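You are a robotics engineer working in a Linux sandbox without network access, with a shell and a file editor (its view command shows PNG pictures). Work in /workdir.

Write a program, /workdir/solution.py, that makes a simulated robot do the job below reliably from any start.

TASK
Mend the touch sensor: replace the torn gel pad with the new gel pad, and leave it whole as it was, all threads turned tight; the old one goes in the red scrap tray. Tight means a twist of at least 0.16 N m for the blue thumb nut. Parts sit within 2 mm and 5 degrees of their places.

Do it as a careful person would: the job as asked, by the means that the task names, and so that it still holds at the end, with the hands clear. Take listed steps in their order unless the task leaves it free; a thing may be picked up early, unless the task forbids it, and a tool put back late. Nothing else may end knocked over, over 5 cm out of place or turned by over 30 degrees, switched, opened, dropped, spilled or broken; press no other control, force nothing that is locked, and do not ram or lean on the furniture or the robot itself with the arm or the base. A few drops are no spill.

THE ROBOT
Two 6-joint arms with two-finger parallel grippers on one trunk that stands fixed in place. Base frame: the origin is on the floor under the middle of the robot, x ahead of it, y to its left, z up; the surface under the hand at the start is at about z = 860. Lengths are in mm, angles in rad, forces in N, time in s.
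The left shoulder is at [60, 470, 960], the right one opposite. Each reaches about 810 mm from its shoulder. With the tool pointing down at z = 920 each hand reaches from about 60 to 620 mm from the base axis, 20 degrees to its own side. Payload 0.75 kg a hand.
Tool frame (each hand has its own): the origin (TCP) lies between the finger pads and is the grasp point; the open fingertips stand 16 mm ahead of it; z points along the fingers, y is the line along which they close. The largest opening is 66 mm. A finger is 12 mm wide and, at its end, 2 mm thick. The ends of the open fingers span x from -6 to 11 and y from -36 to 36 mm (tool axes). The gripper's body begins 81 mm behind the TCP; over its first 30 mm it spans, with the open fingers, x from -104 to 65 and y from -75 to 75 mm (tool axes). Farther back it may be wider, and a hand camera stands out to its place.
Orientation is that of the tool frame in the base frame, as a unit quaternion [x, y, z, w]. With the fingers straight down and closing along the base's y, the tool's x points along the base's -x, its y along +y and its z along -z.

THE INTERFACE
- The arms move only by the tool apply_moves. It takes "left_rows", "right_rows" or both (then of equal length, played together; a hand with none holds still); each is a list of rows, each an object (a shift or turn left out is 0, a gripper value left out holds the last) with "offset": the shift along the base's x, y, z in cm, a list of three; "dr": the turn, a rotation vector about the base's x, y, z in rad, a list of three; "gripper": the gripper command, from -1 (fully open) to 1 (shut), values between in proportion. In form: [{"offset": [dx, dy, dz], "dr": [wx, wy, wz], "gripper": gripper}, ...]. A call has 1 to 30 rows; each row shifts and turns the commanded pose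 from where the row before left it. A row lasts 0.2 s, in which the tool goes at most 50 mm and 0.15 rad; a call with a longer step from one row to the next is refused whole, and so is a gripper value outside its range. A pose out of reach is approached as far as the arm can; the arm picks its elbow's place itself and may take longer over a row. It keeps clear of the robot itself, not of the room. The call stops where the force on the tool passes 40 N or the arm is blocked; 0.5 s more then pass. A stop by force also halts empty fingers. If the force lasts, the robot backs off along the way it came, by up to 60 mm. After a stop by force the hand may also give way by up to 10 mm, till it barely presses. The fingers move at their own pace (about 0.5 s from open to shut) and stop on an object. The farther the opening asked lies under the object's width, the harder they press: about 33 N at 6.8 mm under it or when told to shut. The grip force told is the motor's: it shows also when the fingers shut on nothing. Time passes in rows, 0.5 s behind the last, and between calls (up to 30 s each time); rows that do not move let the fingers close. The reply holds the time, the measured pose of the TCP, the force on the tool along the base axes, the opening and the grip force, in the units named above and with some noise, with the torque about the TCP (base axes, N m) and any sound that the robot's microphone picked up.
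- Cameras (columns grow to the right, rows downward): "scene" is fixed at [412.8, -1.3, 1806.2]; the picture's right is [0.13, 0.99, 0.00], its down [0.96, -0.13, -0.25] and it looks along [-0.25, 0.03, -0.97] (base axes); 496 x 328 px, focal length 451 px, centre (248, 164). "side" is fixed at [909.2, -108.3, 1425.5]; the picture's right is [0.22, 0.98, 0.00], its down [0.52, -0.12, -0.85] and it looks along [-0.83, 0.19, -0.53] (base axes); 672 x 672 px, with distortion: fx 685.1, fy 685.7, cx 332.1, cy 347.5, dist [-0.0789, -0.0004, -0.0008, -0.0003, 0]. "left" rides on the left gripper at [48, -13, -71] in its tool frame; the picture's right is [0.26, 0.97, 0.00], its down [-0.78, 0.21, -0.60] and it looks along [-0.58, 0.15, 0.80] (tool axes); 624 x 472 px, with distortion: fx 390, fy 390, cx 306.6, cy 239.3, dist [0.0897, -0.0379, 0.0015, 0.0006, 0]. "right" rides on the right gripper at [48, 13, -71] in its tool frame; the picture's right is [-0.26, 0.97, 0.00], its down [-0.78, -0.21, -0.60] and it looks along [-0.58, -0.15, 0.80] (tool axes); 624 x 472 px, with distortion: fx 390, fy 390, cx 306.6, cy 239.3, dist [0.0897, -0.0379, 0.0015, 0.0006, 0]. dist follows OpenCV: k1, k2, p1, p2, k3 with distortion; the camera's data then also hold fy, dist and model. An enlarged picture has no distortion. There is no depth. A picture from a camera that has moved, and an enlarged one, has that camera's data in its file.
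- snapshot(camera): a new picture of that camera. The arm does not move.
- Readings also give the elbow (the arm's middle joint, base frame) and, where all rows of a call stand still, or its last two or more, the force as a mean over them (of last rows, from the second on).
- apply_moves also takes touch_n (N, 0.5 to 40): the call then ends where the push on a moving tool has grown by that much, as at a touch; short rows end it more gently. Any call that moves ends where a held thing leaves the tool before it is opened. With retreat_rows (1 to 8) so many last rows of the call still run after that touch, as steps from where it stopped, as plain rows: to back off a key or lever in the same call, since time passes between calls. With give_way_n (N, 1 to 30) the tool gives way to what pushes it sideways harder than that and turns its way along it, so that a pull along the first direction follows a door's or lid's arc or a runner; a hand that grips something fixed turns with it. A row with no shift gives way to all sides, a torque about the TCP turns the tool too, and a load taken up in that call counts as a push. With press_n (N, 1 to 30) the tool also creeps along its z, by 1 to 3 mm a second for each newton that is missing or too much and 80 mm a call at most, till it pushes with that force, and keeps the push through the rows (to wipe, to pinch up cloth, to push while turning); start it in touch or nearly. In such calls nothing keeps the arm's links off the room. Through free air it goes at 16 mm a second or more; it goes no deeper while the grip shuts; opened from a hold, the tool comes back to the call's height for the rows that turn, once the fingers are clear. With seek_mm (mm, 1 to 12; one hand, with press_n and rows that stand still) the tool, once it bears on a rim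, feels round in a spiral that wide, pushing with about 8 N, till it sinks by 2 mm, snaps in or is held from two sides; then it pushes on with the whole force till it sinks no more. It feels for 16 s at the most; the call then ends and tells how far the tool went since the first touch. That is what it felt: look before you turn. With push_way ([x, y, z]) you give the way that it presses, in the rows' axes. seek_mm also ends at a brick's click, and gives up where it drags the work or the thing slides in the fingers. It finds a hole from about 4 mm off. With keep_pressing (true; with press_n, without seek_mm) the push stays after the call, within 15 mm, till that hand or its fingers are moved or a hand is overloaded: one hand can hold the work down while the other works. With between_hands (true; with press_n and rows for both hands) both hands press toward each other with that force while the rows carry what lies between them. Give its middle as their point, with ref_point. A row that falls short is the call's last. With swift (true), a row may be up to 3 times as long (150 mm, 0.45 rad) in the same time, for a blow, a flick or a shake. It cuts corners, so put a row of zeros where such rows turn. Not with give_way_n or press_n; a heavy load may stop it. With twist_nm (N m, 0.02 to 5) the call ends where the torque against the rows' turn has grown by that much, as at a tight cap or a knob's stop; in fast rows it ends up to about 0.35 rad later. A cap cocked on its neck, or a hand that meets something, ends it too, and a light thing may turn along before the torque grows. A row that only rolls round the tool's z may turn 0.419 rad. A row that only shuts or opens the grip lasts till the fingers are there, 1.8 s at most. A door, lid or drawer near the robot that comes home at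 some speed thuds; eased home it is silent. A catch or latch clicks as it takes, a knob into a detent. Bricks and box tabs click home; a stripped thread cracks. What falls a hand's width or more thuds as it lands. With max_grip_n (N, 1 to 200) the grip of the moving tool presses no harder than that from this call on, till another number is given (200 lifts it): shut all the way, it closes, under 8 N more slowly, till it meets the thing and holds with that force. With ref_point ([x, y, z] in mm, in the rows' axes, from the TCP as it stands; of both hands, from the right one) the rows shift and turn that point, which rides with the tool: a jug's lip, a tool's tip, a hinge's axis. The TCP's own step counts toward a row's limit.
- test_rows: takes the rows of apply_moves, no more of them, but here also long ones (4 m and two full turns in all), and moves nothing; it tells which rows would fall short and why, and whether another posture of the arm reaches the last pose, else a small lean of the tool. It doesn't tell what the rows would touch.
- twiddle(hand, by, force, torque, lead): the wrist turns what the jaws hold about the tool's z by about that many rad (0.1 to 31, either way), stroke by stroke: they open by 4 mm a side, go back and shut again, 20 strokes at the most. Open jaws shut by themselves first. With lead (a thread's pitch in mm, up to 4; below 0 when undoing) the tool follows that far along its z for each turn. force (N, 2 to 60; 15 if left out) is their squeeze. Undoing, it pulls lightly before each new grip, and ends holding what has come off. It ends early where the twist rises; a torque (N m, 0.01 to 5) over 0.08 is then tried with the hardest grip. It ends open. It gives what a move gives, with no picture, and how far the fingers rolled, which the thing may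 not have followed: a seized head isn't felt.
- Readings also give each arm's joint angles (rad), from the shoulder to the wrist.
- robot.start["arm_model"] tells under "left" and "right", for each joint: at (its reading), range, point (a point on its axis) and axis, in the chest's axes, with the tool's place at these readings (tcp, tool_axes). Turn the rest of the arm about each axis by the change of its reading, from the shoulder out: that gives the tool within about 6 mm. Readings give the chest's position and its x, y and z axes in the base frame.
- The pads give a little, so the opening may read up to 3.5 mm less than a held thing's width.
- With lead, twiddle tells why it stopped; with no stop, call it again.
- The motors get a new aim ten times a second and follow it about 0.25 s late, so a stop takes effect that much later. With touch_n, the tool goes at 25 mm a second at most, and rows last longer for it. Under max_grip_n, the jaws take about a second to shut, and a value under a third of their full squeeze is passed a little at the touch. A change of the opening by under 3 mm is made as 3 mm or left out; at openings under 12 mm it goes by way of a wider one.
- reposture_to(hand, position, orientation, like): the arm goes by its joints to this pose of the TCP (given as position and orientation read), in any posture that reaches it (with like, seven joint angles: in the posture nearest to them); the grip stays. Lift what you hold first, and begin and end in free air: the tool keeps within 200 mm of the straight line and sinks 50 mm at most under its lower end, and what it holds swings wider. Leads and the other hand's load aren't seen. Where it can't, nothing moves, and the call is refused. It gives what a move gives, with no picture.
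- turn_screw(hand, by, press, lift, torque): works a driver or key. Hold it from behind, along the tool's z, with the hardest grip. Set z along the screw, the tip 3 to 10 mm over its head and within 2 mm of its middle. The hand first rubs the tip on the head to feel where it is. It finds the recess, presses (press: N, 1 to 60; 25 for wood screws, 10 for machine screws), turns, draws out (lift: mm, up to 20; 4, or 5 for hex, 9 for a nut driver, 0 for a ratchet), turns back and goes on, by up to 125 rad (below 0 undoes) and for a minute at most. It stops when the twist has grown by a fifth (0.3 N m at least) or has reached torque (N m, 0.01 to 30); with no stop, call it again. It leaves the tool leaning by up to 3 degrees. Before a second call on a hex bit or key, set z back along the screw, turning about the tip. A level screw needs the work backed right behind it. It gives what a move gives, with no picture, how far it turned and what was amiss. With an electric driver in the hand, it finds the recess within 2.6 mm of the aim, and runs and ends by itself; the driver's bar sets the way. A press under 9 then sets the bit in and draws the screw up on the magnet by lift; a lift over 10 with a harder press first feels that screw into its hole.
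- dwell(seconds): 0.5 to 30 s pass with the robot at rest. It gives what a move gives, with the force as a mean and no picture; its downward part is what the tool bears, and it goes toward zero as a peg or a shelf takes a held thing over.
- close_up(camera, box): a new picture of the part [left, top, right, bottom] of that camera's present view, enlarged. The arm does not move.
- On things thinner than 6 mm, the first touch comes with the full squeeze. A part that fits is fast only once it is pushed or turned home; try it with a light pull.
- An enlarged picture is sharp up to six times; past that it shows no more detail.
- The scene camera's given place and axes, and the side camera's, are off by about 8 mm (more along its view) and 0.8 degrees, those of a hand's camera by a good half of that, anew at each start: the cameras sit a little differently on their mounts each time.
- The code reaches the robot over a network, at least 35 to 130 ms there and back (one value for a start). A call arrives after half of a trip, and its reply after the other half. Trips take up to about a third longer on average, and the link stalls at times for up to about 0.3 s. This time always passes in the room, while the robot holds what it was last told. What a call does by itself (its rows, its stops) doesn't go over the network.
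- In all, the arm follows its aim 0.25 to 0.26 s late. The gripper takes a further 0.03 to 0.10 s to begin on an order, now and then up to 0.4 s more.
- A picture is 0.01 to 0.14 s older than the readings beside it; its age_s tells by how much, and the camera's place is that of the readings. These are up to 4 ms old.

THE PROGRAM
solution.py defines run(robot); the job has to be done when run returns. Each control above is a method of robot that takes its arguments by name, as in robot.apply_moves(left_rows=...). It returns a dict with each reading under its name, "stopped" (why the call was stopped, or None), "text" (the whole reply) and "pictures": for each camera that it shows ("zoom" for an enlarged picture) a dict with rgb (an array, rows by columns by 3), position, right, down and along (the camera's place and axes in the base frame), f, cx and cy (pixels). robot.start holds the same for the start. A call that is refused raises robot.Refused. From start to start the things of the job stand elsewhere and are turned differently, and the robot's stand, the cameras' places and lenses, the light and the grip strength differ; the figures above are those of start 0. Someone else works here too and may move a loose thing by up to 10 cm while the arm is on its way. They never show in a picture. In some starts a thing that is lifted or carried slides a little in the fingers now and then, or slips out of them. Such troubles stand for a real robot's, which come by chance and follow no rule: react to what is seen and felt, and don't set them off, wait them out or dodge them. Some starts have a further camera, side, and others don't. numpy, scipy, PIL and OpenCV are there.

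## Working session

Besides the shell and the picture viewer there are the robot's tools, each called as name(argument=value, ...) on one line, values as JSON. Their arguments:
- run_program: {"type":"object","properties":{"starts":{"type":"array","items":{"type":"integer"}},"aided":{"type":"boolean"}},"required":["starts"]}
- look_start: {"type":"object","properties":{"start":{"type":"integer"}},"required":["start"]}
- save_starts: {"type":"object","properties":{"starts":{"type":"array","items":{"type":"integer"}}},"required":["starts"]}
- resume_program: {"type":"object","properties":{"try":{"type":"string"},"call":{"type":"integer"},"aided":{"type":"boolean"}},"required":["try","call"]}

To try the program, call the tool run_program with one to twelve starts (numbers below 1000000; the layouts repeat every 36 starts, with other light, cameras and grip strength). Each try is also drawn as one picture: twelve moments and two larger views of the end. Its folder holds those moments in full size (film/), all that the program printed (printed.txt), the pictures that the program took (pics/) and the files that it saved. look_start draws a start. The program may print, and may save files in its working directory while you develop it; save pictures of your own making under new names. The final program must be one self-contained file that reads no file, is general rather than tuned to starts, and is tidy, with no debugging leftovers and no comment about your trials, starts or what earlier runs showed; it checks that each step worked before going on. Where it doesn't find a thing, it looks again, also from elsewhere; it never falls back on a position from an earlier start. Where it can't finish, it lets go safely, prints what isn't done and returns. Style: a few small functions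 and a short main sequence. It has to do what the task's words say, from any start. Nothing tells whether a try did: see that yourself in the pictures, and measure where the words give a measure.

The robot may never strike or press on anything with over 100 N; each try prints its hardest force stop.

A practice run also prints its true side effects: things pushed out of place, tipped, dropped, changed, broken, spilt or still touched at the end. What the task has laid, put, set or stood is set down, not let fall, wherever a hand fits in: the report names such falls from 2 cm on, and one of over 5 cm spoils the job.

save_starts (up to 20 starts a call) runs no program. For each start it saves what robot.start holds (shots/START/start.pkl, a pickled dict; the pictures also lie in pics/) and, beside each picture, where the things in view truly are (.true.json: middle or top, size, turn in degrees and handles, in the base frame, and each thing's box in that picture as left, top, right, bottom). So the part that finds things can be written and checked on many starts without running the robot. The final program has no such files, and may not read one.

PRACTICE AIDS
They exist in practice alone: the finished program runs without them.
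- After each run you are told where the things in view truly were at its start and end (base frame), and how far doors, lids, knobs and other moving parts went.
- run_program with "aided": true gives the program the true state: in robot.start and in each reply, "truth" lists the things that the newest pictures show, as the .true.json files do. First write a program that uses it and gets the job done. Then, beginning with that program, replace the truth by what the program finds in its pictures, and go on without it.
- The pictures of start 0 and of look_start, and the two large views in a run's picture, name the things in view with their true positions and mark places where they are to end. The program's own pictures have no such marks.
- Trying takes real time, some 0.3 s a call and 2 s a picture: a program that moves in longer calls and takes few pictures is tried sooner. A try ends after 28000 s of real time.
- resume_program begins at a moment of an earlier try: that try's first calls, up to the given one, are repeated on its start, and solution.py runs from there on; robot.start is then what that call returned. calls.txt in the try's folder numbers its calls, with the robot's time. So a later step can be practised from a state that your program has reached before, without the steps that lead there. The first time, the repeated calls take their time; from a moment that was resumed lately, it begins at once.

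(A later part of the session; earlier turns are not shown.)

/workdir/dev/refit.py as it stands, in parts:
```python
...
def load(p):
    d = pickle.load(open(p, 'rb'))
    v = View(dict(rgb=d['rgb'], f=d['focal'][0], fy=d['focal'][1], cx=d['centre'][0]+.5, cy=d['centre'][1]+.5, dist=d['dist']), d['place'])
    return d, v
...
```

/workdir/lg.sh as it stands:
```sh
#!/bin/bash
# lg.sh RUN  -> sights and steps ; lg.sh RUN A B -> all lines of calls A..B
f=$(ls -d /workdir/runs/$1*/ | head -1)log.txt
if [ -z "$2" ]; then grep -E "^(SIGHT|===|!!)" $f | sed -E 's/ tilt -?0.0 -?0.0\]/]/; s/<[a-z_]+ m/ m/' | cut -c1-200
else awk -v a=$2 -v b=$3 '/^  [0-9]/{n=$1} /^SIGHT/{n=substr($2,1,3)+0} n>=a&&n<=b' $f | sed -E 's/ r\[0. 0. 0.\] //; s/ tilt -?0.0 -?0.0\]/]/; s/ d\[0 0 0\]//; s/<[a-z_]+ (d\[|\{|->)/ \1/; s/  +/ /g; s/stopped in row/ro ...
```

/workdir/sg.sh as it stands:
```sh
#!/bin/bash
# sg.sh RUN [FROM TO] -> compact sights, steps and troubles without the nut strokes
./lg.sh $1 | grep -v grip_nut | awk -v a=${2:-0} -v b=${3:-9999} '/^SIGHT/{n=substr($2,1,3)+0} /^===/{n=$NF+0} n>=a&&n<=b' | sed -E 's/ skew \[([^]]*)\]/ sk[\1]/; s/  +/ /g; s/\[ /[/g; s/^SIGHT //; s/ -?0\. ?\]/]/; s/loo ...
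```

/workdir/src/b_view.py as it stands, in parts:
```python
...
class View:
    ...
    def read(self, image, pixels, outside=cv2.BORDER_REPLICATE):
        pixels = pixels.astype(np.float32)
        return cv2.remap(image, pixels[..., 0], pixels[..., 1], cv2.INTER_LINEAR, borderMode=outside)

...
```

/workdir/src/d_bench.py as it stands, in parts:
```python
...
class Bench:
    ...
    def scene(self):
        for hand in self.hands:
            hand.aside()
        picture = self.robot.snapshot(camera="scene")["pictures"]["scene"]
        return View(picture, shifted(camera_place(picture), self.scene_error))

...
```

run_program(starts=[117,118,119,121,123,124,125,126,130,131,133,137])

```text
start 117: the program ran to its end; ended at 962 s after 796 calls; force stops 0; side effects: none; picture: runs/028_start117/film.png
truly, at the start (base frame, mm): sensor body middle [310.0, 111.0, 900.0], turned -125.0 degrees; gel pad middle [343.0, 253.0, 873.0], turned 44.0 degrees; bezel middle [310.0, 111.0, 930.0], turned -125.0 degrees; blue thumb nut middle [335.0, 146.0, 940.0], turned -125.0 degrees; blue thumb nut middle [286.0, 76.0, 940.0], turned -125.0 degrees; torn gel pad middle [310.0, 111.0, 923.0], turned -125.0 degrees; red scrap tray top [290.0, -52.0, 864.0], turned -77.0 degrees; spray trigger middle [493.0, -562.0, 1060.0], turned to -0.0 degrees (shut 0.0, open 17.0); spray head middle [493.0, -586.0, 988.0], turned -90.0 degrees; spray bottle middle [493.0, -600.0, 959.0], turned -90.0 degrees; rubber stamp middle [540.0, 200.0, 899.0], turned -82.0 degrees; ink pad middle [540.0, 340.0, 866.0], turned -94.0 degrees; stapler arm middle [551.0, 530.0, 901.0], turned to -0.0 degrees (shut 0.0, open 9.0); stapler middle [550.0, 530.0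, 876.0], turned -15.0 degrees; scrap tray middle [290.0, -52.0, 873.0], turned -77.0 degrees; pen pot middle [695.0, 210.0, 909.0], turned -90.0 degrees
truly, at the end (base frame, mm): sensor body middle [306.0, 118.0, 900.0], turned -128.0 degrees; gel pad middle [306.0, 118.0, 923.0], turned 52.0 degrees; bezel middle [306.0, 118.0, 930.0], turned -129.0 degrees; blue thumb nut middle [333.0, 152.0, 940.0], turned 136.0 degrees; blue thumb nut middle [280.0, 84.0, 940.0], turned 147.0 degrees; torn gel pad middle [288.0, -53.0, 877.0], turned -65.0 degrees; red scrap tray top [290.0, -53.0, 864.0], turned -77.0 degrees; spray trigger middle [493.0, -562.0, 1060.0], turned to -0.0 degrees (shut 0.0, open 17.0); spray head middle [493.0, -586.0, 988.0], turned -90.0 degrees; spray bottle middle [493.0, -600.0, 959.0], turned -90.0 degrees; ink pad middle [540.0, 340.0, 866.0], turned -94.0 degrees
truly, parts that move: spray trigger turns from 0 (shut) to 17 (open) degrees: -0 at the start, -0 to -0 on the way, -0 at the end; stapler arm turns from 0 (shut) to 9 (open) degrees: -0 at the start, -0 to -0 on the way, -0 at the end; kitchen scale tare button slides from 0 (shut) to 2 (open) mm: -0 at the start, -0 to -0 on the way, -0 at the end; top drawer cabinet drawer slides from 0 (shut) to 395 (open) mm: 0 at the start, 0 to 0 on the way, 0 at the end
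Trouble: the nut has slid in the fingers
LOOSEN 1 -0.15 -0.26 -0.24 -0.25 -0.21 -0.15 -0.20 grip 32.6 turns [-0.23, -0.11]
The sensor is mended.

start 118: the program ran to its end; ended at 1033 s after 869 calls; force stops 0; side effects: none; picture: runs/028_start118/film.png
truly, at the start (base frame, mm): sensor body middle [319.0, 4.0, 900.0], turned -120.0 degrees; gel pad middle [386.0, 151.0, 873.0], turned 28.0 degrees; bezel middle [319.0, 4.0, 930.0], turned -120.0 degrees; blue thumb nut middle [341.0, 41.0, 940.0], turned -120.0 degrees; blue thumb nut middle [298.0, -33.0, 940.0], turned -120.0 degrees; torn gel pad middle [319.0, 4.0, 923.0], turned -120.0 degrees; red scrap tray top [324.0, -174.0, 864.0], turned -119.0 degrees; scrap tray middle [324.0, -174.0, 873.0], turned -119.0 degrees; kitchen scale tare button middle [507.0, -142.0, 879.0], slid to -0.0 (shut 0.0, open 2.0); rubber stamp middle [540.0, 100.0, 899.0], turned -82.0 degrees; kitchen scale middle [595.0, -90.0, 869.0], turned -92.0 degrees; ink pad middle [540.0, 240.0, 866.0], turned -94.0 degrees; notepad middle [600.0, -320.0, 864.0], turned -87.0 degrees
truly, at the end (base frame, mm): sensor body middle [292.0, 33.0, 900.0], turned -121.0 degrees; gel pad middle [292.0, 33.0, 923.0], turned 59.0 degrees; bezel middle [292.0, 33.0, 930.0], turned -121.0 degrees; blue thumb nut middle [314.0, 70.0, 940.0], turned -142.0 degrees; blue thumb nut middle [270.0, -4.0, 940.0], turned -123.0 degrees; torn gel pad middle [315.0, -171.0, 877.0], turned -128.0 degrees; red scrap tray top [324.0, -174.0, 864.0], turned -119.0 degrees; spray trigger middle [493.0, -662.0, 1060.0], turned to -0.0 degrees (shut 0.0, open 17.0); spray head middle [493.0, -686.0, 988.0], turned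 -90.0 degrees; spray bottle middle [493.0, -700.0, 959.0], turned -90.0 degrees; stapler middle [550.0, 430.0, 876.0], turned -15.0 degrees; scrap tray middle [324.0, -174.0, 873.0], turned -119.0 degrees; ink pad middle [540.0, 240.0, 866.0], turned -94.0 degrees
truly, parts that move: kitchen scale tare button slides from 0 (shut) to 2 (open) mm: -0 at the start, -0 to -0 on the way, -0 at the end; stapler arm turns from 0 (shut) to 9 (open) degrees: -0 at the start, -0 to -0 on the way, -0 at the end; spray trigger turns from 0 (shut) to 17 (open) degrees: -0 at the start, -0 to -0 on the way, -0 at the end
Trouble: the left hand stopped in row 5 (left hand): the held thing left the tool; the commanded pose is now the measured one
Trouble: the nut is not where it was
LOOSEN 1 -0.20 -0.13 -0.14 0.02 -0.03 -0.11 -0.22 grip 33.2 turns [-0.27, -0.13]
The sensor is mended.

start 119: the program ran to its end; ended at 960 s after 761 calls; force stops 0; side effects: none; picture: runs/028_start119/film.png
truly, at the start (base frame, mm): sensor body middle [344.0, 46.0, 900.0], turned -110.0 degrees; gel pad middle [458.0, 178.0, 873.0], turned 61.0 degrees; bezel middle [344.0, 46.0, 930.0], turned -110.0 degrees; blue thumb nut middle [359.0, 86.0, 940.0], turned -110.0 degrees; blue thumb nut middle [329.0, 6.0, 940.0], turned -110.0 degrees; torn gel pad middle [344.0, 46.0, 923.0], turned -110.0 degrees; red scrap tray top [383.0, -142.0, 864.0], turned -69.0 degrees; scrap tray middle [383.0, -142.0, 873.0], turned -69.0 degrees; kitchen scale tare button middle [557.0, -92.0, 879.0], slid to -0.0 (shut 0.0, open 2.0); rubber stamp middle [590.0, 150.0, 899.0], turned -82.0 degrees; kitchen scale middle [645.0, -40.0, 869.0], turned -92.0 degrees; ink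 pad middle [590.0, 290.0, 866.0], turned -94.0 degrees
truly, at the end (base frame, mm): sensor body middle [330.0, 61.0, 900.0], turned -111.0 degrees; gel pad middle [330.0, 61.0, 923.0], turned 69.0 degrees; bezel middle [330.0, 61.0, 930.0], turned -111.0 degrees; blue thumb nut middle [345.0, 102.0, 940.0], turned -177.0 degrees; blue thumb nut middle [315.0, 21.0, 940.0], turned -149.0 degrees; torn gel pad middle [384.0, -140.0, 877.0], turned -136.0 degrees; red scrap tray top [383.0, -142.0, 864.0], turned -69.0 degrees; spray trigger middle [543.0, -612.0, 1060.0], turned to -0.0 degrees (shut 0.0, open 17.0); spray head middle [543.0, -636.0, 988.0], turned -90.0 degrees; spray bottle middle [543.0, -650.0, 959.0], turned -90.0 degrees; stapler arm middle [601.0, 480.0, 901.0], turned to -0.0 degrees (shut 0.0, open 9.0); stapler middle [600.0, 480.0, 876.0], turned -15.0 degrees; scrap tray middle [383.0, -142.0, 873.0], turned -69.0 degrees
truly, parts that move: kitchen scale tare button slides from 0 (shut) to 2 (open) mm: -0 at the start, -0 to -0 on the way, -0 at the end; stapler arm turns from 0 (shut) to 9 (open) degrees: -0 at the start, -0 to -0 on the way, -0 at the end; spray trigger turns from 0 (shut) to 17 (open) degrees: -0 at the start, -0 to -0 on the way, -0 at the end
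LOOSEN 1 -0.19 -0.14 -0.08 0.02 -0.05 -0.27 -0.27 grip 32.6 turns [-0.31, -0.23]
The sensor is mended.

start 121: the program ran to its end; ended at 1161 s after 956 calls; force stops 0; side effects: none; picture: runs/028_start121/film.png
truly, at the start (base frame, mm): sensor body middle [468.0, 142.0, 900.0], turned -48.0 degrees; gel pad middle [481.0, 258.0, 873.0], turned 85.0 degrees; bezel middle [468.0, 142.0, 930.0], turned -48.0 degrees; blue thumb nut middle [439.0, 174.0, 940.0], turned -48.0 degrees; blue thumb nut middle [496.0, 110.0, 940.0], turned -48.0 degrees; torn gel pad middle [468.0, 142.0, 923.0], turned -48.0 degrees; red scrap tray top [419.0, -88.0, 864.0], turned 6.0 degrees; scrap tray middle [419.0, -88.0, 873.0], turned 6.0 degrees; kitchen scale tare button middle [607.0, -142.0, 879.0], slid to -0.0 (shut 0.0, open 2.0); rubber stamp middle [640.0, 100.0, 899.0], turned -82.0 degrees; ink pad middle [640.0, 240.0, 866.0], turned -94.0 degrees; stapler arm middle [651.0, 430.0, 901.0], turned to -0.0 degrees (shut 0.0, open 9.0)
truly, at the end (base frame, mm): sensor body middle [448.0, 158.0, 900.0], turned -47.0 degrees; gel pad middle [448.0, 159.0, 923.0], turned 133.0 degrees; bezel middle [448.0, 159.0, 930.0], turned -47.0 degrees; blue thumb nut middle [418.0, 190.0, 940.0], turned -29.0 degrees; blue thumb nut middle [477.0, 127.0, 940.0], turned -48.0 degrees; torn gel pad middle [421.0, -90.0, 877.0], turned 46.0 degrees; red scrap tray top [419.0, -88.0, 864.0], turned 6.0 degrees; spray head middle [593.0, -686.0, 988.0], turned -90.0 degrees; spray bottle middle [593.0, -700.0, 959.0], turned -90.0 degrees
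truly, parts that move: kitchen scale tare button slides from 0 (shut) to 2 (open) mm: -0 at the start, -0 to -0 on the way, -0 at the end; stapler arm turns from 0 (shut) to 9 (open) degrees: -0 at the start, -0 to -0 on the way, -0 at the end
Trouble: the right hand stopped in row 1 (right hand): the held thing left the tool; the commanded pose is now the measured one
Trouble: the left hand stopped in row 10 (left hand): the held thing left the tool; the commanded pose is now the measured one
LOOSEN 1 -0.15 -0.13 -0.05 0.07 -0.06 -0.24 -0.18 grip 33.2 turns [-0.2, -0.16]
The sensor is mended.

start 123: the program ran to its end; ended at 898 s after 740 calls; force stops 0; side effects: none; picture: runs/028_start123/film.png
truly, at the start (base frame, mm): sensor body middle [363.0, 105.0, 900.0], turned -65.0 degrees; gel pad middle [373.0, 269.0, 873.0], turned -118.0 degrees; bezel middle [363.0, 105.0, 930.0], turned -65.0 degrees; blue thumb nut middle [345.0, 144.0, 940.0], turned -65.0 degrees; blue thumb nut middle [381.0, 66.0, 940.0], turned -65.0 degrees; torn gel pad middle [363.0, 105.0, 923.0], turned -65.0 degrees; red scrap tray top [332.0, -55.0, 864.0], turned -121.0 degrees; scrap tray middle [332.0, -55.0, 873.0], turned -121.0 degrees; ink pad middle [540.0, 290.0, 866.0], turned -94.0 degrees; stapler arm middle [551.0, 480.0, 901.0], turned to -0.0 degrees (shut 0.0, open 9.0); kitchen scale tare button middle [507.0, -92.0, 879.0], slid to -0.0 (shut 0.0, open 2.0); stapler middle [550.0, 480.0, 876.0], turned -15.0 degrees; rubber stamp middle [540.0, 150.0, 899.0], turned -82.0 degrees; kitchen scale middle [595.0, -40.0, 869.0], turned -92.0 degrees; mug middle [700.0, 330.0, 907.0], turned 110.0 degrees; pen pot middle [695.0,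 160.0, 909.0], turned -90.0 degrees
truly, at the end (base frame, mm): sensor body middle [359.0, 103.0, 900.0], turned -64.0 degrees; gel pad middle [359.0, 103.0, 923.0], turned -64.0 degrees; bezel middle [359.0, 103.0, 930.0], turned -64.0 degrees; blue thumb nut middle [340.0, 142.0, 940.0], turned -40.0 degrees; blue thumb nut middle [378.0, 65.0, 940.0], turned -52.0 degrees; torn gel pad middle [330.0, -54.0, 877.0], turned -68.0 degrees; red scrap tray top [332.0, -55.0, 864.0], turned -121.0 degrees; spray trigger middle [493.0, -612.0, 1060.0], turned to -0.0 degrees (shut 0.0, open 17.0); spray head middle [493.0, -636.0, 988.0], turned -90.0 degrees; spray bottle middle [493.0, -650.0, 959.0], turned -90.0 degrees; ink pad middle [540.0, 290.0, 866.0], turned -94.0 degrees
truly, parts that move: stapler arm turns from 0 (shut) to 9 (open) degrees: -0 at the start, -0 to -0 on the way, -0 at the end; kitchen scale tare button slides from 0 (shut) to 2 (open) mm: -0 at the start, -0 to -0 on the way, -0 at the end; spray trigger turns from 0 (shut) to 17 (open) degrees: -0 at the start, -0 to -0 on the way, -0 at the end
LOOSEN 0 -0.32 -0.27 -0.29 -0.20 -0.25 -0.19 -0.21 grip 33.0 turns [-0.41, -0.2]
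The sensor is mended.

start 124: the program ran to its end; ended at 207 s after 167 calls; force stops 0; side effects: ts nut1 is still touched; picture: runs/028_start124/film.png
truly, at the start (base frame, mm): sensor body middle [429.0, 95.0, 900.0], turned -28.0 degrees; gel pad middle [484.0, 238.0, 873.0], turned -79.0 degrees; bezel middle [429.0, 95.0, 930.0], turned -28.0 degrees; blue thumb nut middle [391.0, 116.0, 940.0], turned -28.0 degrees; blue thumb nut middle [467.0, 75.0, 940.0], turned -28.0 degrees; torn gel pad middle [429.0, 95.0, 923.0], turned -28.0 degrees; red scrap tray top [411.0, -77.0, 864.0], turned -77.0 degrees; scrap tray middle [411.0, -77.0, 873.0], turned -77.0 degrees; ink pad middle [590.0, 290.0, 866.0], turned -94.0 degrees; kitchen scale tare button middle [557.0, -92.0, 879.0], slid to -0.0 (shut 0.0, open 2.0); stapler arm middle [601.0, 480.0, 901.0], turned to -0.0 degrees (shut 0.0, open 9.0); rubber stamp middle [590.0, 150.0, 899.0], turned -82.0 degrees; stapler middle [600.0, 480.0, 876.0], turned -15.0 degrees; kitchen scale middle [645.0, -40.0, 869.0], turned -92.0 degrees; mug middle [750.0, 330.0, 907.0], turned 110.0 degrees
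truly, at the end (base frame, mm): sensor body middle [400.0, 145.0, 900.0], turned -29.0 degrees; gel pad middle [484.0, 238.0, 873.0], turned -79.0 degrees; bezel middle [400.0, 145.0, 930.0], turned -29.0 degrees; blue thumb nut middle [363.0, 166.0, 940.0], turned -29.0 degrees; blue thumb nut middle [436.0, 122.0, 997.0], turned 44.0 degrees; torn gel pad middle [400.0, 145.0, 923.0], turned -29.0 degrees; red scrap tray top [411.0, -77.0, 864.0], turned -77.0 degrees; rubber stamp middle [590.0, 150.0, 899.0], turned -82.0 degrees; scrap tray middle [411.0, -77.0, 873.0], turned -77.0 degrees; ink pad middle [590.0, 290.0, 866.0], turned -94.0 degrees; kitchen scale tare button middle [557.0, -92.0, 879.0], slid to -0.0 (shut 0.0, open 2.0); kitchen scale middle [645.0, -40.0, 869.0], turned -92.0 degrees; spray trigger middle [543.0, -612.0, 1060.0], turned to -0.0 degrees (shut 0.0, open 17.0); pen pot middle [745.0, 160.0, 909.0], turned -90.0 degrees; spray head middle [543.0, -636.0, 988.0], turned -90.0 degrees; spray bottle middle [543.0, -650.0, 959.0], turned -90.0 degrees
truly, parts that move: kitchen scale tare button slides from 0 (shut) to 2 (open) mm: -0 at the start, -0 to -0 on the way, -0 at the end; stapler arm turns from 0 (shut) to 9 (open) degrees: -0 at the start, -0 to -0 on the way, -0 at the end; label printer switch turns from -10 (shut) to 10 (open) degrees: -10 at the start, -10 to -10 on the way, -10 at the end; spray trigger turns from 0 (shut) to 17 (open) degrees: -0 at the start, -0 to -0 on the way, -0 at the end
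Trouble: there is no room
Trouble: there is no room
Trouble: there is no room
Trouble: there is no room
Trouble: there is no room
Trouble: there is no room
Trouble: there is no room
Trouble: there is no room
Trouble: there is no room
Trouble: there is no room
Not done: undo the first nut
Trouble: there is no room
Trouble: there is no room
Trouble: there is no room
Trouble: there is no room
Trouble: there is no room
Trouble: there is no room
Trouble: there is no room
Trouble: there is no room
Trouble: there is no room
Trouble: there is no room

start 125: the program ran to its end; ended at 1069 s after 897 calls; force stops 0; side effects: none; picture: runs/028_start125/film.png
truly, at the start (base frame, mm): sensor body middle [385.0, 52.0, 900.0], turned -39.0 degrees; gel pad middle [414.0, 178.0, 873.0], turned -47.0 degrees; bezel middle [385.0, 52.0, 930.0], turned -39.0 degrees; blue thumb nut middle [351.0, 79.0, 940.0], turned -39.0 degrees; blue thumb nut middle [418.0, 25.0, 940.0], turned -39.0 degrees; torn gel pad middle [385.0, 52.0, 923.0], turned -39.0 degrees; red scrap tray top [384.0, -201.0, 864.0], turned -91.0 degrees; scrap tray middle [384.0, -201.0, 873.0], turned -91.0 degrees; rubber stamp middle [540.0, 100.0, 899.0], turned -82.0 degrees; kitchen scale tare button middle [507.0, -142.0, 879.0], slid to -0.0 (shut 0.0, open 2.0); ink pad middle [540.0, 240.0, 866.0], turned -94.0 degrees; kitchen scale middle [595.0, -90.0, 869.0], turned -92.0 degrees; stapler arm middle [551.0, 430.0, 901.0], turned to -0.0 degrees (shut 0.0, open 9.0); stapler middle [550.0, 430.0, 876.0], turned -15.0 degrees; pen pot middle [695.0, 110.0, 909.0], turned -90.0 degrees; mug middle [700.0, 280.0, 907.0], turned 110.0 degrees
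truly, at the end (base frame, mm): sensor body middle [350.0, 95.0, 900.0], turned -33.0 degrees; gel pad middle [350.0, 96.0, 923.0], turned -33.0 degrees; bezel middle [351.0, 95.0, 930.0], turned -33.0 degrees; blue thumb nut middle [314.0, 119.0, 940.0], turned -11.0 degrees; blue thumb nut middle [386.0, 72.0, 940.0], turned -82.0 degrees; torn gel pad middle [376.0, -202.0, 877.0], turned -137.0 degrees; red scrap tray top [384.0, -201.0, 864.0], turned -91.0 degrees; spray head middle [493.0, -686.0, 988.0], turned -90.0 degrees; stapler arm middle [551.0, 430.0, 901.0], turned to -0.0 degrees (shut 0.0, open 9.0); spray bottle middle [493.0, -700.0, 959.0], turned -90.0 degrees; scrap tray middle [384.0, -201.0, 873.0], turned -91.0 degrees; stapler middle [550.0, 430.0, 876.0], turned -15.0 degrees
truly, parts that move: kitchen scale tare button slides from 0 (shut) to 2 (open) mm: -0 at the start, -0 to -0 on the way, -0 at the end; stapler arm turns from 0 (shut) to 9 (open) degrees: -0 at the start, -0 to -0 on the way, -0 at the end
LOOSEN 1 -0.23 -0.24 -0.19 -0.18 -0.19 -0.16 -0.18 grip 32.9 turns [-0.54, -0.28]
The sensor is mended.

start 126: the program ran to its end; ended at 1031 s after 857 calls; force stops 0; side effects: none; picture: runs/028_start126/film.png
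truly, at the start (base frame, mm): sensor body middle [308.0, 11.0, 900.0], turned -62.0 degrees; gel pad middle [370.0, 146.0, 873.0], turned 148.0 degrees; bezel middle [308.0, 11.0, 930.0], turned -62.0 degrees; blue thumb nut middle [288.0, 49.0, 940.0], turned -62.0 degrees; blue thumb nut middle [328.0, -27.0, 940.0], turned -62.0 degrees; torn gel pad middle [308.0, 11.0, 923.0], turned -62.0 degrees; red scrap tray top [297.0, -206.0, 864.0], turned -93.0 degrees; scrap tray middle [297.0, -206.0, 873.0], turned -93.0 degrees; kitchen scale tare button middle [507.0, -142.0, 879.0], slid to -0.0 (shut 0.0, open 2.0); rubber stamp middle [540.0, 100.0, 899.0], turned -82.0 degrees; kitchen scale middle [595.0, -90.0, 869.0], turned -92.0 degrees; ink pad middle [540.0, 240.0, 866.0], turned -94.0 degrees; notepad middle [600.0, -320.0, 864.0], turned -87.0 degrees
truly, at the end (base frame, mm): sensor body middle [311.0, 26.0, 900.0], turned -62.0 degrees; gel pad middle [311.0, 26.0, 923.0], turned 118.0 degrees; bezel middle [311.0, 26.0, 930.0], turned -62.0 degrees; blue thumb nut middle [291.0, 64.0, 940.0], turned -51.0 degrees; blue thumb nut middle [331.0, -13.0, 940.0], turned -58.0 degrees; torn gel pad middle [292.0, -202.0, 877.0], turned -130.0 degrees; red scrap tray top [297.0, -206.0, 864.0], turned -93.0 degrees; spray trigger middle [493.0, -662.0, 1060.0], turned to -0.0 degrees (shut 0.0, open 17.0); spray bottle middle [493.0, -700.0, 959.0], turned -90.0 degrees; scrap tray middle [297.0, -206.0, 873.0], turned -93.0 degrees; ink pad middle [540.0, 240.0, 866.0], turned -94.0 degrees
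truly, parts that move: kitchen scale tare button slides from 0 (shut) to 2 (open) mm: -0 at the start, -0 to -0 on the way, -0 at the end; stapler arm turns from 0 (shut) to 9 (open) degrees: -0 at the start, -0 to -0 on the way, -0 at the end; label printer switch turns from -10 (shut) to 10 (open) degrees: -10 at the start, -10 to -10 on the way, -10 at the end; print key slides from 0 (shut) to 2 (open) mm: -0 at the start, -0 to -0 on the way, -0 at the end; spray trigger turns from 0 (shut) to 17 (open) degrees: -0 at the start, -0 to -0 on the way, -0 at the end
Trouble: the new pad does not go in
LOOSEN 1 -0.12 -0.05 -0.04 -0.14 -0.25 -0.23 -0.25 grip 33.0 turns [-0.3, -0.27]
The sensor is mended.

start 130: the program ran to its end; ended at 1273 s after 1100 calls; force stops 0; side effects: none; picture: runs/028_start130/film.png
truly, at the start (base frame, mm): sensor body middle [382.0, 84.0, 900.0], turned -62.0 degrees; gel pad middle [322.0, 195.0, 873.0], turned -91.0 degrees; bezel middle [382.0, 84.0, 930.0], turned -62.0 degrees; blue thumb nut middle [362.0, 122.0, 940.0], turned -62.0 degrees; blue thumb nut middle [403.0, 46.0, 940.0], turned -62.0 degrees; torn gel pad middle [382.0, 84.0, 923.0], turned -62.0 degrees; red scrap tray top [385.0, -157.0, 864.0], turned -130.0 degrees; scrap tray middle [385.0, -157.0, 873.0], turned -130.0 degrees; kitchen scale tare button middle [507.0, -92.0, 879.0], slid to -0.0 (shut 0.0, open 2.0); rubber stamp middle [540.0, 150.0, 899.0], turned -82.0 degrees; ink pad middle [540.0, 290.0, 866.0], turned -94.0 degrees; stapler arm middle [551.0, 480.0, 901.0], turned to -0.0 degrees (shut 0.0, open 9.0); kitchen scale middle [595.0, -40.0, 869.0], turned -92.0 degrees; stapler middle [550.0, 480.0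, 876.0], turned -15.0 degrees; pen pot middle [695.0, 160.0, 909.0], turned -90.0 degrees; mug middle [700.0, 330.0, 907.0], turned 110.0 degrees
truly, at the end (base frame, mm): sensor body middle [364.0, 87.0, 900.0], turned -64.0 degrees; gel pad middle [364.0, 87.0, 923.0], turned -64.0 degrees; bezel middle [365.0, 88.0, 930.0], turned -64.0 degrees; blue thumb nut middle [346.0, 126.0, 940.0], turned -145.0 degrees; blue thumb nut middle [383.0, 48.0, 940.0], turned -173.0 degrees; torn gel pad middle [383.0, -156.0, 877.0], turned -133.0 degrees; red scrap tray top [385.0, -157.0, 864.0], turned -130.0 degrees; spray trigger middle [493.0, -612.0, 1060.0], turned to -0.0 degrees (shut 0.0, open 17.0); spray head middle [493.0, -636.0, 988.0], turned -90.0 degrees; spray bottle middle [493.0, -650.0, 959.0], turned -90.0 degrees; stapler arm middle [551.0, 480.0, 901.0], turned to -0.0 degrees (shut 0.0, open 9.0); stapler middle [550.0, 480.0, 876.0], turned -15.0 degrees; ink pad middle [540.0, 290.0, 866.0], turned -94.0 degrees; scrap tray middle [385.0, -157.0, 873.0], turned -130.0 degrees
truly, parts that move: kitchen scale tare button slides from 0 (shut) to 2 (open) mm: -0 at the start, -0 to -0 on the way, -0 at the end; stapler arm turns from 0 (shut) to 9 (open) degrees: -0 at the start, -0 to -0 on the way, -0 at the end; spray trigger turns from 0 (shut) to 17 (open) degrees: -0 at the start, -0 to -0 on the way, -0 at the end; top drawer cabinet drawer slides from 0 (shut) to 395 (open) mm: 0 at the start, 0 to 0 on the way, 0 at the end; third drawer cabinet drawer slides from 0 (shut) to 395 (open) mm: 0 at the start, 0 to 0 on the way, 0 at the end
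Trouble: the nut does not sit in its place
Trouble: the nut does not sit in its place
Trouble: the nut does not sit in its place
Trouble: the nut does not sit in its place
LOOSEN 1 -0.21 -0.27 -0.34 -0.33 -0.29 -0.29 -0.23 grip 33.2 turns [-0.93, -0.32]
The sensor is mended.

start 131: the program ran to its end; ended at 1159 s after 1000 calls; force stops 0; side effects: none; picture: runs/028_start131/film.png
truly, at the start (base frame, mm): sensor body middle [427.0, 83.0, 900.0], turned -146.0 degrees; gel pad middle [437.0, 331.0, 873.0], turned 84.0 degrees; bezel middle [427.0, 83.0, 930.0], turned -146.0 degrees; blue thumb nut middle [463.0, 107.0, 940.0], turned -146.0 degrees; blue thumb nut middle [392.0, 59.0, 940.0], turned -146.0 degrees; torn gel pad middle [427.0, 83.0, 923.0], turned -146.0 degrees; red scrap tray top [358.0, -139.0, 864.0], turned -88.0 degrees; scrap tray middle [358.0, -139.0, 873.0], turned -88.0 degrees; ink pad middle [590.0, 240.0, 866.0], turned -94.0 degrees; stapler arm middle [601.0, 430.0, 901.0], turned to -0.0 degrees (shut 0.0, open 9.0); rubber stamp middle [590.0, 100.0, 899.0], turned -82.0 degrees; kitchen scale tare button middle [557.0, -142.0, 879.0], slid to -0.0 (shut 0.0, open 2.0); stapler middle [600.0, 430.0, 876.0], turned -15.0 degrees; kitchen scale middle [645.0, -90.0, 869.0], turned -92.0 degrees; mug middle [750.0, 280.0, 907.0], turned 110.0 degrees
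truly, at the end (base frame, mm): sensor body middle [404.0, 90.0, 900.0], turned -140.0 degrees; gel pad middle [404.0, 90.0, 923.0], turned 40.0 degrees; bezel middle [404.0, 89.0, 930.0], turned -140.0 degrees; blue thumb nut middle [437.0, 118.0, 940.0], turned 147.0 degrees; blue thumb nut middle [372.0, 63.0, 940.0], turned 13.0 degrees; torn gel pad middle [355.0, -136.0, 877.0], turned 46.0 degrees; red scrap tray top [358.0, -138.0, 864.0], turned -88.0 degrees; spray trigger middle [543.0, -662.0, 1060.0], turned to -0.0 degrees (shut 0.0, open 17.0); spray head middle [543.0, -686.0, 988.0], turned -90.0 degrees; spray bottle middle [543.0, -700.0, 959.0], turned -90.0 degrees; stapler arm middle [601.0, 430.0, 901.0], turned to -0.0 degrees (shut 0.0, open 9.0); scrap tray middle [358.0, -138.0, 873.0], turned -88.0 degrees
truly, parts that move: stapler arm turns from 0 (shut) to 9 (open) degrees: -0 at the start, -0 to -0 on the way, -0 at the end; kitchen scale tare button slides from 0 (shut) to 2 (open) mm: -0 at the start, -0 to -0 on the way, -0 at the end; spray trigger turns from 0 (shut) to 17 (open) degrees: -0 at the start, -0 to -0 on the way, -0 at the end
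Trouble: the new pad does not sit in its place
Trouble: the nut does not sit in its place
Trouble: the left hand stopped in row 3 (left hand): the held thing left the tool; the commanded pose is now the measured one
LOOSEN 1 -0.17 -0.11 -0.12 0.07 -0.04 -0.31 -0.26 grip 33.2 turns [-0.99, -0.29]
The sensor is mended.

start 133: the program ran to its end; ended at 1044 s after 852 calls; force stops 0; side effects: none; picture: runs/028_start133/film.png
truly, at the start (base frame, mm): sensor body middle [310.0, 14.0, 900.0], turned -48.0 degrees; gel pad middle [444.0, 122.0, 873.0], turned -138.0 degrees; bezel middle [310.0, 14.0, 930.0], turned -48.0 degrees; blue thumb nut middle [281.0, 46.0, 940.0], turned -48.0 degrees; blue thumb nut middle [338.0, -17.0, 940.0], turned -48.0 degrees; torn gel pad middle [310.0, 14.0, 923.0], turned -48.0 degrees; red scrap tray top [371.0, -202.0, 864.0], turned -94.0 degrees; scrap tray middle [371.0, -202.0, 873.0], turned -94.0 degrees; kitchen scale tare button middle [507.0, -142.0, 879.0], slid to -0.0 (shut 0.0, open 2.0); rubber stamp middle [540.0, 100.0, 899.0], turned -82.0 degrees; kitchen scale middle [595.0, -90.0, 869.0], turned -92.0 degrees; ink pad middle [540.0, 240.0, 866.0], turned -94.0 degrees; notepad middle [600.0, -320.0, 864.0], turned -87.0 degrees
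truly, at the end (base frame, mm): sensor body middle [307.0, 33.0, 900.0], turned -47.0 degrees; gel pad middle [307.0, 34.0, 923.0], turned 133.0 degrees; bezel middle [307.0, 33.0, 930.0], turned -47.0 degrees; blue thumb nut middle [278.0, 65.0, 940.0], turned -17.0 degrees; blue thumb nut middle [336.0, 2.0, 940.0], turned -93.0 degrees; torn gel pad middle [376.0, -203.0, 877.0], turned -146.0 degrees; red scrap tray top [371.0, -202.0, 864.0], turned -94.0 degrees; spray trigger middle [493.0, -662.0, 1060.0], turned to -0.0 degrees (shut 0.0, open 17.0); spray head middle [493.0, -686.0, 988.0], turned -90.0 degrees; stapler arm middle [551.0, 430.0, 901.0], turned to -0.0 degrees (shut 0.0, open 9.0); spray bottle middle [493.0, -700.0, 959.0], turned -90.0 degrees; scrap tray middle [371.0, -202.0, 873.0], turned -94.0 degrees; stapler middle [550.0, 430.0, 876.0], turned -15.0 degrees; ink pad middle [540.0, 240.0, 866.0], turned -94.0 degrees
truly, parts that move: kitchen scale tare button slides from 0 (shut) to 2 (open) mm: -0 at the start, -0 to -0 on the way, -0 at the end; stapler arm turns from 0 (shut) to 9 (open) degrees: -0 at the start, -0 to -0 on the way, -0 at the end; spray trigger turns from 0 (shut) to 17 (open) degrees: -0 at the start, -0 to -0 on the way, -0 at the end
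LOOSEN 0 -0.27 -0.16 -0.15 0.06 -0.07 -0.05 -0.13 grip 33.2 turns [-0.43, -0.16]
The sensor is mended.

start 137: the program ran to its end; ended at 940 s after 771 calls; force stops 1, the hardest at 40 N; side effects: none; picture: runs/028_start137/film.png
truly, at the start (base frame, mm): sensor body middle [412.0, 154.0, 900.0], turned -65.0 degrees; gel pad middle [393.0, 275.0, 873.0], turned -168.0 degrees; bezel middle [412.0, 154.0, 930.0], turned -65.0 degrees; blue thumb nut middle [394.0, 193.0, 940.0], turned -65.0 degrees; blue thumb nut middle [430.0, 115.0, 940.0], turned -65.0 degrees; torn gel pad middle [412.0, 154.0, 923.0], turned -65.0 degrees; red scrap tray top [395.0, -16.0, 864.0], turned -85.0 degrees; spray head middle [543.0, -536.0, 988.0], turned -90.0 degrees; spray trigger middle [543.0, -512.0, 1060.0], turned to -0.0 degrees (shut 0.0, open 17.0); spray bottle middle [543.0, -550.0, 959.0], turned -90.0 degrees; rubber stamp middle [590.0, 250.0, 899.0], turned -82.0 degrees; ink pad middle [590.0, 390.0, 866.0], turned -94.0 degrees; stapler arm middle [601.0, 580.0, 901.0], turned to -0.0 degrees (shut 0.0, open 9.0); scrap tray middle [395.0, -16.0, 873.0], turned -85.0 degrees
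truly, at the end (base frame, mm): sensor body middle [415.0, 158.0, 900.0], turned -60.0 degrees; gel pad middle [416.0, 158.0, 923.0], turned -60.0 degrees; bezel middle [416.0, 158.0, 930.0], turned -60.0 degrees; blue thumb nut middle [394.0, 195.0, 940.0], turned -94.0 degrees; blue thumb nut middle [436.0, 120.0, 940.0], turned -83.0 degrees; torn gel pad middle [391.0, -31.0, 877.0], turned -56.0 degrees; red scrap tray top [395.0, -16.0, 864.0], turned -85.0 degrees; spray trigger middle [543.0, -512.0, 1060.0], turned to -0.0 degrees (shut 0.0, open 17.0); spray head middle [543.0, -536.0, 988.0], turned -90.0 degrees; spray bottle middle [543.0, -550.0, 959.0], turned -90.0 degrees; stapler arm middle [601.0, 580.0, 901.0], turned to -0.0 degrees (shut 0.0, open 9.0); ink pad middle [590.0, 390.0, 866.0], turned -94.0 degrees
truly, parts that move: spray trigger turns from 0 (shut) to 17 (open) degrees: -0 at the start, -0 to -0 on the way, -0 at the end; stapler arm turns from 0 (shut) to 9 (open) degrees: -0 at the start, -0 to -0 on the way, -0 at the end; kitchen scale tare button slides from 0 (shut) to 2 (open) mm: -0 at the start, -0 to -0 on the way, -0 at the end; top drawer cabinet drawer slides from 0 (shut) to 395 (open) mm: 0 at the start, 0 to 0 on the way, 0 at the end
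Trouble: the left hand stopped in row 13 (left hand): the force on the tool passed its limit at 40 N (the readings are from after the stop); the commanded pose is now the measured one
LOOSEN 0 -0.03 -0.06 -0.11 -0.19 -0.30 -0.30 -0.30 grip 33.2 turns [-0.29, -0.24]
The sensor is mended.
```

```bash
cd /workdir; cat > /tmp/t5.py <<'E'
import sys
exec(open('/workdir/dev/refit.py').read())
ims=[]
for r in sys.argv[1:]:
    k=pickle.load(open(f'runs/{r}/ck1.pkl','rb')); room=k['bench']['room']; 
    sc=sorted(glob.glob(f'runs/{r}/pics/*scene.png')); im=cv2.imread(sc[-1] if len(sc)<3 else sc[1])
    m=cv2.applyColorMap(np.clip(room*3,0,255).astype(np.uint8),cv2.COLORMAP_JET); m[room==0]=0
    ims.append(np.hstack([cv2.resize(im,(726,480)),cv2.resize(m[:,40:360],(960,480),interpolation=0)]))
cv2.imwrite('t.png',np.vstack(ims))
E
python3 /tmp/t5.py 028_start124; ./sg.sh 028_start124 | head -12
```

```text
=== STEP 0 find the things (call 0)
016_sensor look<begin m [0.88] [432.1 93.2 0.9 yaw 155.7] moved [1.5 -25. 0.9] sk[0.9 1.4]
=== STEP 1 undo the first nut (call 16)
018_sensor look<pull_near m [0.93] [430.7 93.1 1.4 yaw 155.5] moved [-1.5 -0.1 0.5] sk[0.7 1.2]
021_sensor look<rr m [0.93] [430.1 93.0 1.3 yaw 155.4] moved [-0.5 -0.1 -0.2] sk[0.6 1.1]
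026_sensor rr<slide_sensor m [0.96] [427.1 94.0 1.5 yaw 155.1] moved [-3. 1. 0.2] sk[1.2 0.8]
042_sensor look<pull_near m [0.92] [393.6 135.6 1.2 yaw 156.2] moved [3.8 -0.2 -0.3] sk[0.6 1.1]
!! Trouble: there is no room
!! Trouble: there is no room
!! Trouble: there is no room
!! Trouble: there is no room
!! Trouble: there is no room
```

View /workdir/t.png

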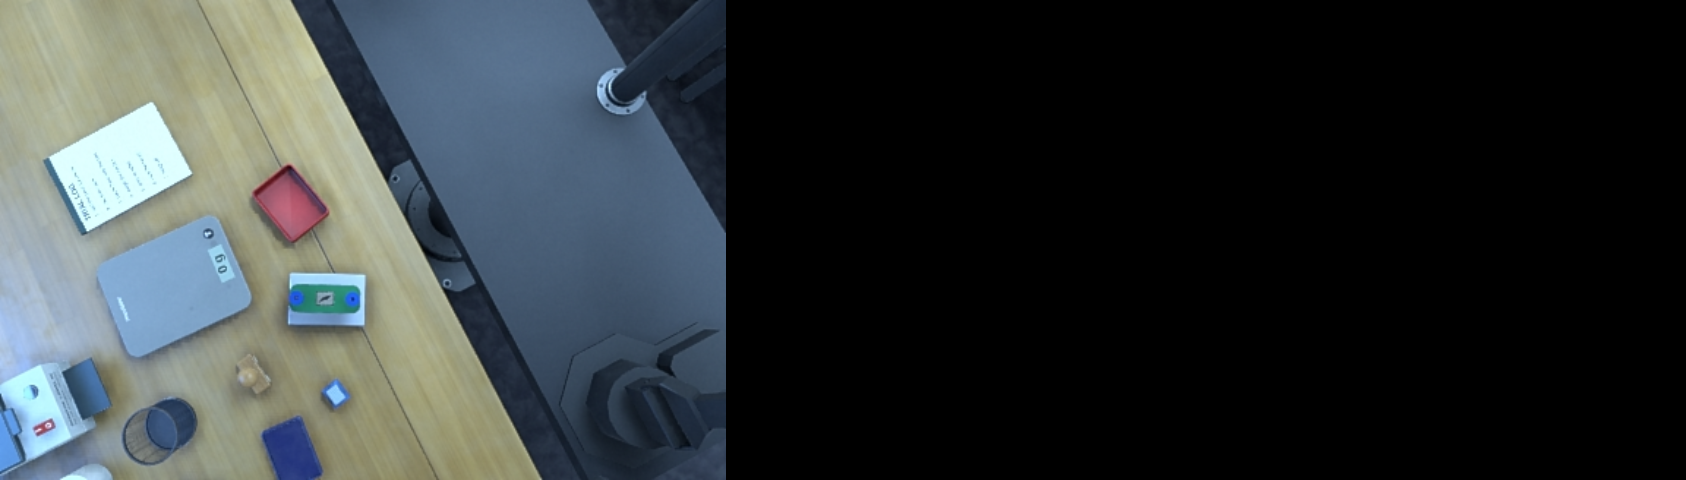

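```bash
cd /workdir && ls shots | wc -l; ls shots | tr '\n' ' '; ls shots/$(ls shots | head -1) shots/$(ls shots | head -1)/pics
```

```text
36
0 1 10 11 12 13 14 15 16 17 18 19 2 20 21 22 23 24 25 26 27 28 29 3 30 31 32 33 34 35 4 5 6 7 8 9 shots/0:
pics
start.pkl

shots/0/pics:
000_left.json
000_left.png
000_left.true.json
000_right.json
000_right.png
000_right.true.json
000_scene.json
000_scene.png
000_scene.true.json
000_side.json
000_side.png
000_side.true.json
```

save_starts(starts=[1001,1002,1003,1004,1005,1006,1007,1008,1009,1010,1011,1012,1013,1014,1015,1016,1017,1018,1019,1020])

```text
shots/1001: start.pkl, pics/000_scene.true.json, pics/000_right.true.json, pics/000_left.true.json, pics/000_side.true.json
shots/1002: start.pkl, pics/000_scene.true.json, pics/000_right.true.json, pics/000_left.true.json, pics/000_side.true.json
shots/1003: start.pkl, pics/000_scene.true.json, pics/000_right.true.json, pics/000_left.true.json, pics/000_side.true.json
shots/1004: start.pkl, pics/000_scene.true.json, pics/000_right.true.json, pics/000_left.true.json, pics/000_side.true.json
shots/1005: start.pkl, pics/000_scene.true.json, pics/000_right.true.json, pics/000_left.true.json, pics/000_side.true.json
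shots/1006: start.pkl, pics/000_scene.true.json, pics/000_right.true.json, pics/000_left.true.json, pics/000_side.true.json
shots/1007: start.pkl, pics/000_scene.true.json, pics/000_right.true.json, pics/000_left.true.json, pics/000_side.true.json
shots/1008: start.pkl, pics/000_scene.true.json, pics/000_right.true.json, pics/000_left.true.json, pics/000_side.true.json
shots/1009: start.pkl, pics/000_scene.true.json, pics/000_right.true.json, pics/000_left.true.json, pics/000_side.true.json
shots/1010: start.pkl, pics/000_scene.true.json, pics/000_right.true.json, pics/000_left.true.json, pics/000_side.true.json
shots/1011: start.pkl, pics/000_scene.true.json, pics/000_right.true.json, pics/000_left.true.json, pics/000_side.true.json
shots/1012: start.pkl, pics/000_scene.true.json, pics/000_right.true.json, pics/000_left.true.json, pics/000_side.true.json
shots/1013: start.pkl, pics/000_scene.true.json, pics/000_right.true.json, pics/000_left.true.json, pics/000_side.true.json
shots/1014: start.pkl, pics/000_scene.true.json, pics/000_right.true.json, pics/000_left.true.json, pics/000_side.true.json
shots/1015: start.pkl, pics/000_scene.true.json, pics/000_right.true.json, pics/000_left.true.json, pics/000_side.true.json
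shots/1016: start.pkl, pics/000_scene.true.json, pics/000_right.true.json, pics/000_left.true.json, pics/000_side.true.json
shots/1017: start.pkl, pics/000_scene.true.json, pics/000_right.true.json, pics/000_left.true.json, pics/000_side.true.json
shots/1018: start.pkl, pics/000_scene.true.json, pics/000_right.true.json, pics/000_left.true.json, pics/000_side.true.json
shots/1019: start.pkl, pics/000_scene.true.json, pics/000_right.true.json, pics/000_left.true.json, pics/000_side.true.json
shots/1020: start.pkl, pics/000_scene.true.json, pics/000_right.true.json, pics/000_left.true.json, pics/000_side.true.json
```

save_starts(starts=[1021,1022,1023,1024,1025,1026,1027,1028,1029,1030,1031,1032,1033,1034,1035,1036,1037,1038,1039,1040])

```text
shots/1021: start.pkl, pics/000_scene.true.json, pics/000_right.true.json, pics/000_left.true.json, pics/000_side.true.json
shots/1022: start.pkl, pics/000_scene.true.json, pics/000_right.true.json, pics/000_left.true.json, pics/000_side.true.json
shots/1023: start.pkl, pics/000_scene.true.json, pics/000_right.true.json, pics/000_left.true.json, pics/000_side.true.json
shots/1024: start.pkl, pics/000_scene.true.json, pics/000_right.true.json, pics/000_left.true.json, pics/000_side.true.json
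shots/1025: start.pkl, pics/000_scene.true.json, pics/000_right.true.json, pics/000_left.true.json, pics/000_side.true.json
shots/1026: start.pkl, pics/000_scene.true.json, pics/000_right.true.json, pics/000_left.true.json, pics/000_side.true.json
shots/1027: start.pkl, pics/000_scene.true.json, pics/000_right.true.json, pics/000_left.true.json, pics/000_side.true.json
shots/1028: start.pkl, pics/000_scene.true.json, pics/000_right.true.json, pics/000_left.true.json, pics/000_side.true.json
shots/1029: start.pkl, pics/000_scene.true.json, pics/000_right.true.json, pics/000_left.true.json, pics/000_side.true.json
shots/1030: start.pkl, pics/000_scene.true.json, pics/000_right.true.json, pics/000_left.true.json, pics/000_side.true.json
shots/1031: start.pkl, pics/000_scene.true.json, pics/000_right.true.json, pics/000_left.true.json, pics/000_side.true.json
shots/1032: start.pkl, pics/000_scene.true.json, pics/000_right.true.json, pics/000_left.true.json, pics/000_side.true.json
shots/1033: start.pkl, pics/000_scene.true.json, pics/000_right.true.json, pics/000_left.true.json, pics/000_side.true.json
shots/1034: start.pkl, pics/000_scene.true.json, pics/000_right.true.json, pics/000_left.true.json, pics/000_side.true.json
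shots/1035: start.pkl, pics/000_scene.true.json, pics/000_right.true.json, pics/000_left.true.json, pics/000_side.true.json
shots/1036: start.pkl, pics/000_scene.true.json, pics/000_right.true.json, pics/000_left.true.json, pics/000_side.true.json
shots/1037: start.pkl, pics/000_scene.true.json, pics/000_right.true.json, pics/000_left.true.json, pics/000_side.true.json
shots/1038: start.pkl, pics/000_scene.true.json, pics/000_right.true.json, pics/000_left.true.json, pics/000_side.true.json
shots/1039: start.pkl, pics/000_scene.true.json, pics/000_right.true.json, pics/000_left.true.json, pics/000_side.true.json
shots/1040: start.pkl, pics/000_scene.true.json, pics/000_right.true.json, pics/000_left.true.json, pics/000_side.true.json
```

save_starts(starts=[1041,1042,1043,1044,1045,1046,1047,1048,1049,1050,1051,1052,1053,1054,1055,1056,1057,1058,1059,1060])

```text
shots/1041: start.pkl, pics/000_scene.true.json, pics/000_right.true.json, pics/000_left.true.json, pics/000_side.true.json
shots/1042: start.pkl, pics/000_scene.true.json, pics/000_right.true.json, pics/000_left.true.json, pics/000_side.true.json
shots/1043: start.pkl, pics/000_scene.true.json, pics/000_right.true.json, pics/000_left.true.json, pics/000_side.true.json
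shots/1044: start.pkl, pics/000_scene.true.json, pics/000_right.true.json, pics/000_left.true.json, pics/000_side.true.json
shots/1045: start.pkl, pics/000_scene.true.json, pics/000_right.true.json, pics/000_left.true.json, pics/000_side.true.json
shots/1046: start.pkl, pics/000_scene.true.json, pics/000_right.true.json, pics/000_left.true.json, pics/000_side.true.json
shots/1047: start.pkl, pics/000_scene.true.json, pics/000_right.true.json, pics/000_left.true.json, pics/000_side.true.json
shots/1048: start.pkl, pics/000_scene.true.json, pics/000_right.true.json, pics/000_left.true.json, pics/000_side.true.json
shots/1049: start.pkl, pics/000_scene.true.json, pics/000_right.true.json, pics/000_left.true.json, pics/000_side.true.json
shots/1050: start.pkl, pics/000_scene.true.json, pics/000_right.true.json, pics/000_left.true.json, pics/000_side.true.json
shots/1051: start.pkl, pics/000_scene.true.json, pics/000_right.true.json, pics/000_left.true.json, pics/000_side.true.json
shots/1052: start.pkl, pics/000_scene.true.json, pics/000_right.true.json, pics/000_left.true.json, pics/000_side.true.json
shots/1053: start.pkl, pics/000_scene.true.json, pics/000_right.true.json, pics/000_left.true.json, pics/000_side.true.json
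shots/1054: start.pkl, pics/000_scene.true.json, pics/000_right.true.json, pics/000_left.true.json, pics/000_side.true.json
shots/1055: start.pkl, pics/000_scene.true.json, pics/000_right.true.json, pics/000_left.true.json, pics/000_side.true.json
shots/1056: start.pkl, pics/000_scene.true.json, pics/000_right.true.json, pics/000_left.true.json, pics/000_side.true.json
shots/1057: start.pkl, pics/000_scene.true.json, pics/000_right.true.json, pics/000_left.true.json, pics/000_side.true.json
shots/1058: start.pkl, pics/000_scene.true.json, pics/000_right.true.json, pics/000_left.true.json, pics/000_side.true.json
shots/1059: start.pkl, pics/000_scene.true.json, pics/000_right.true.json, pics/000_left.true.json, pics/000_side.true.json
shots/1060: start.pkl, pics/000_scene.true.json, pics/000_right.true.json, pics/000_left.true.json, pics/000_side.true.json
```

save_starts(starts=[1061,1062,1063,1064,1065,1066,1067,1068,1069,1070,1071,1072,1073,1074,1075,1076,1077,1078,1079,124])

```text
shots/1061: start.pkl, pics/000_scene.true.json, pics/000_right.true.json, pics/000_left.true.json, pics/000_side.true.json
shots/1062: start.pkl, pics/000_scene.true.json, pics/000_right.true.json, pics/000_left.true.json, pics/000_side.true.json
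shots/1063: start.pkl, pics/000_scene.true.json, pics/000_right.true.json, pics/000_left.true.json, pics/000_side.true.json
shots/1064: start.pkl, pics/000_scene.true.json, pics/000_right.true.json, pics/000_left.true.json, pics/000_side.true.json
shots/1065: start.pkl, pics/000_scene.true.json, pics/000_right.true.json, pics/000_left.true.json, pics/000_side.true.json
shots/1066: start.pkl, pics/000_scene.true.json, pics/000_right.true.json, pics/000_left.true.json, pics/000_side.true.json
shots/1067: start.pkl, pics/000_scene.true.json, pics/000_right.true.json, pics/000_left.true.json, pics/000_side.true.json
shots/1068: start.pkl, pics/000_scene.true.json, pics/000_right.true.json, pics/000_left.true.json, pics/000_side.true.json
shots/1069: start.pkl, pics/000_scene.true.json, pics/000_right.true.json, pics/000_left.true.json, pics/000_side.true.json
shots/1070: start.pkl, pics/000_scene.true.json, pics/000_right.true.json, pics/000_left.true.json, pics/000_side.true.json
shots/1071: start.pkl, pics/000_scene.true.json, pics/000_right.true.json, pics/000_left.true.json, pics/000_side.true.json
shots/1072: start.pkl, pics/000_scene.true.json, pics/000_right.true.json, pics/000_left.true.json, pics/000_side.true.json
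shots/1073: start.pkl, pics/000_scene.true.json, pics/000_right.true.json, pics/000_left.true.json, pics/000_side.true.json
shots/1074: start.pkl, pics/000_scene.true.json, pics/000_right.true.json, pics/000_left.true.json, pics/000_side.true.json
shots/1075: start.pkl, pics/000_scene.true.json, pics/000_right.true.json, pics/000_left.true.json, pics/000_side.true.json
shots/1076: start.pkl, pics/000_scene.true.json, pics/000_right.true.json, pics/000_left.true.json, pics/000_side.true.json
shots/1077: start.pkl, pics/000_scene.true.json, pics/000_right.true.json, pics/000_left.true.json, pics/000_side.true.json
shots/1078: start.pkl, pics/000_scene.true.json, pics/000_right.true.json, pics/000_left.true.json, pics/000_side.true.json
shots/1079: start.pkl, pics/000_scene.true.json, pics/000_right.true.json, pics/000_left.true.json, pics/000_side.true.json
shots/124: start.pkl, pics/000_scene.true.json, pics/000_right.true.json, pics/000_left.true.json, pics/000_side.true.json
```

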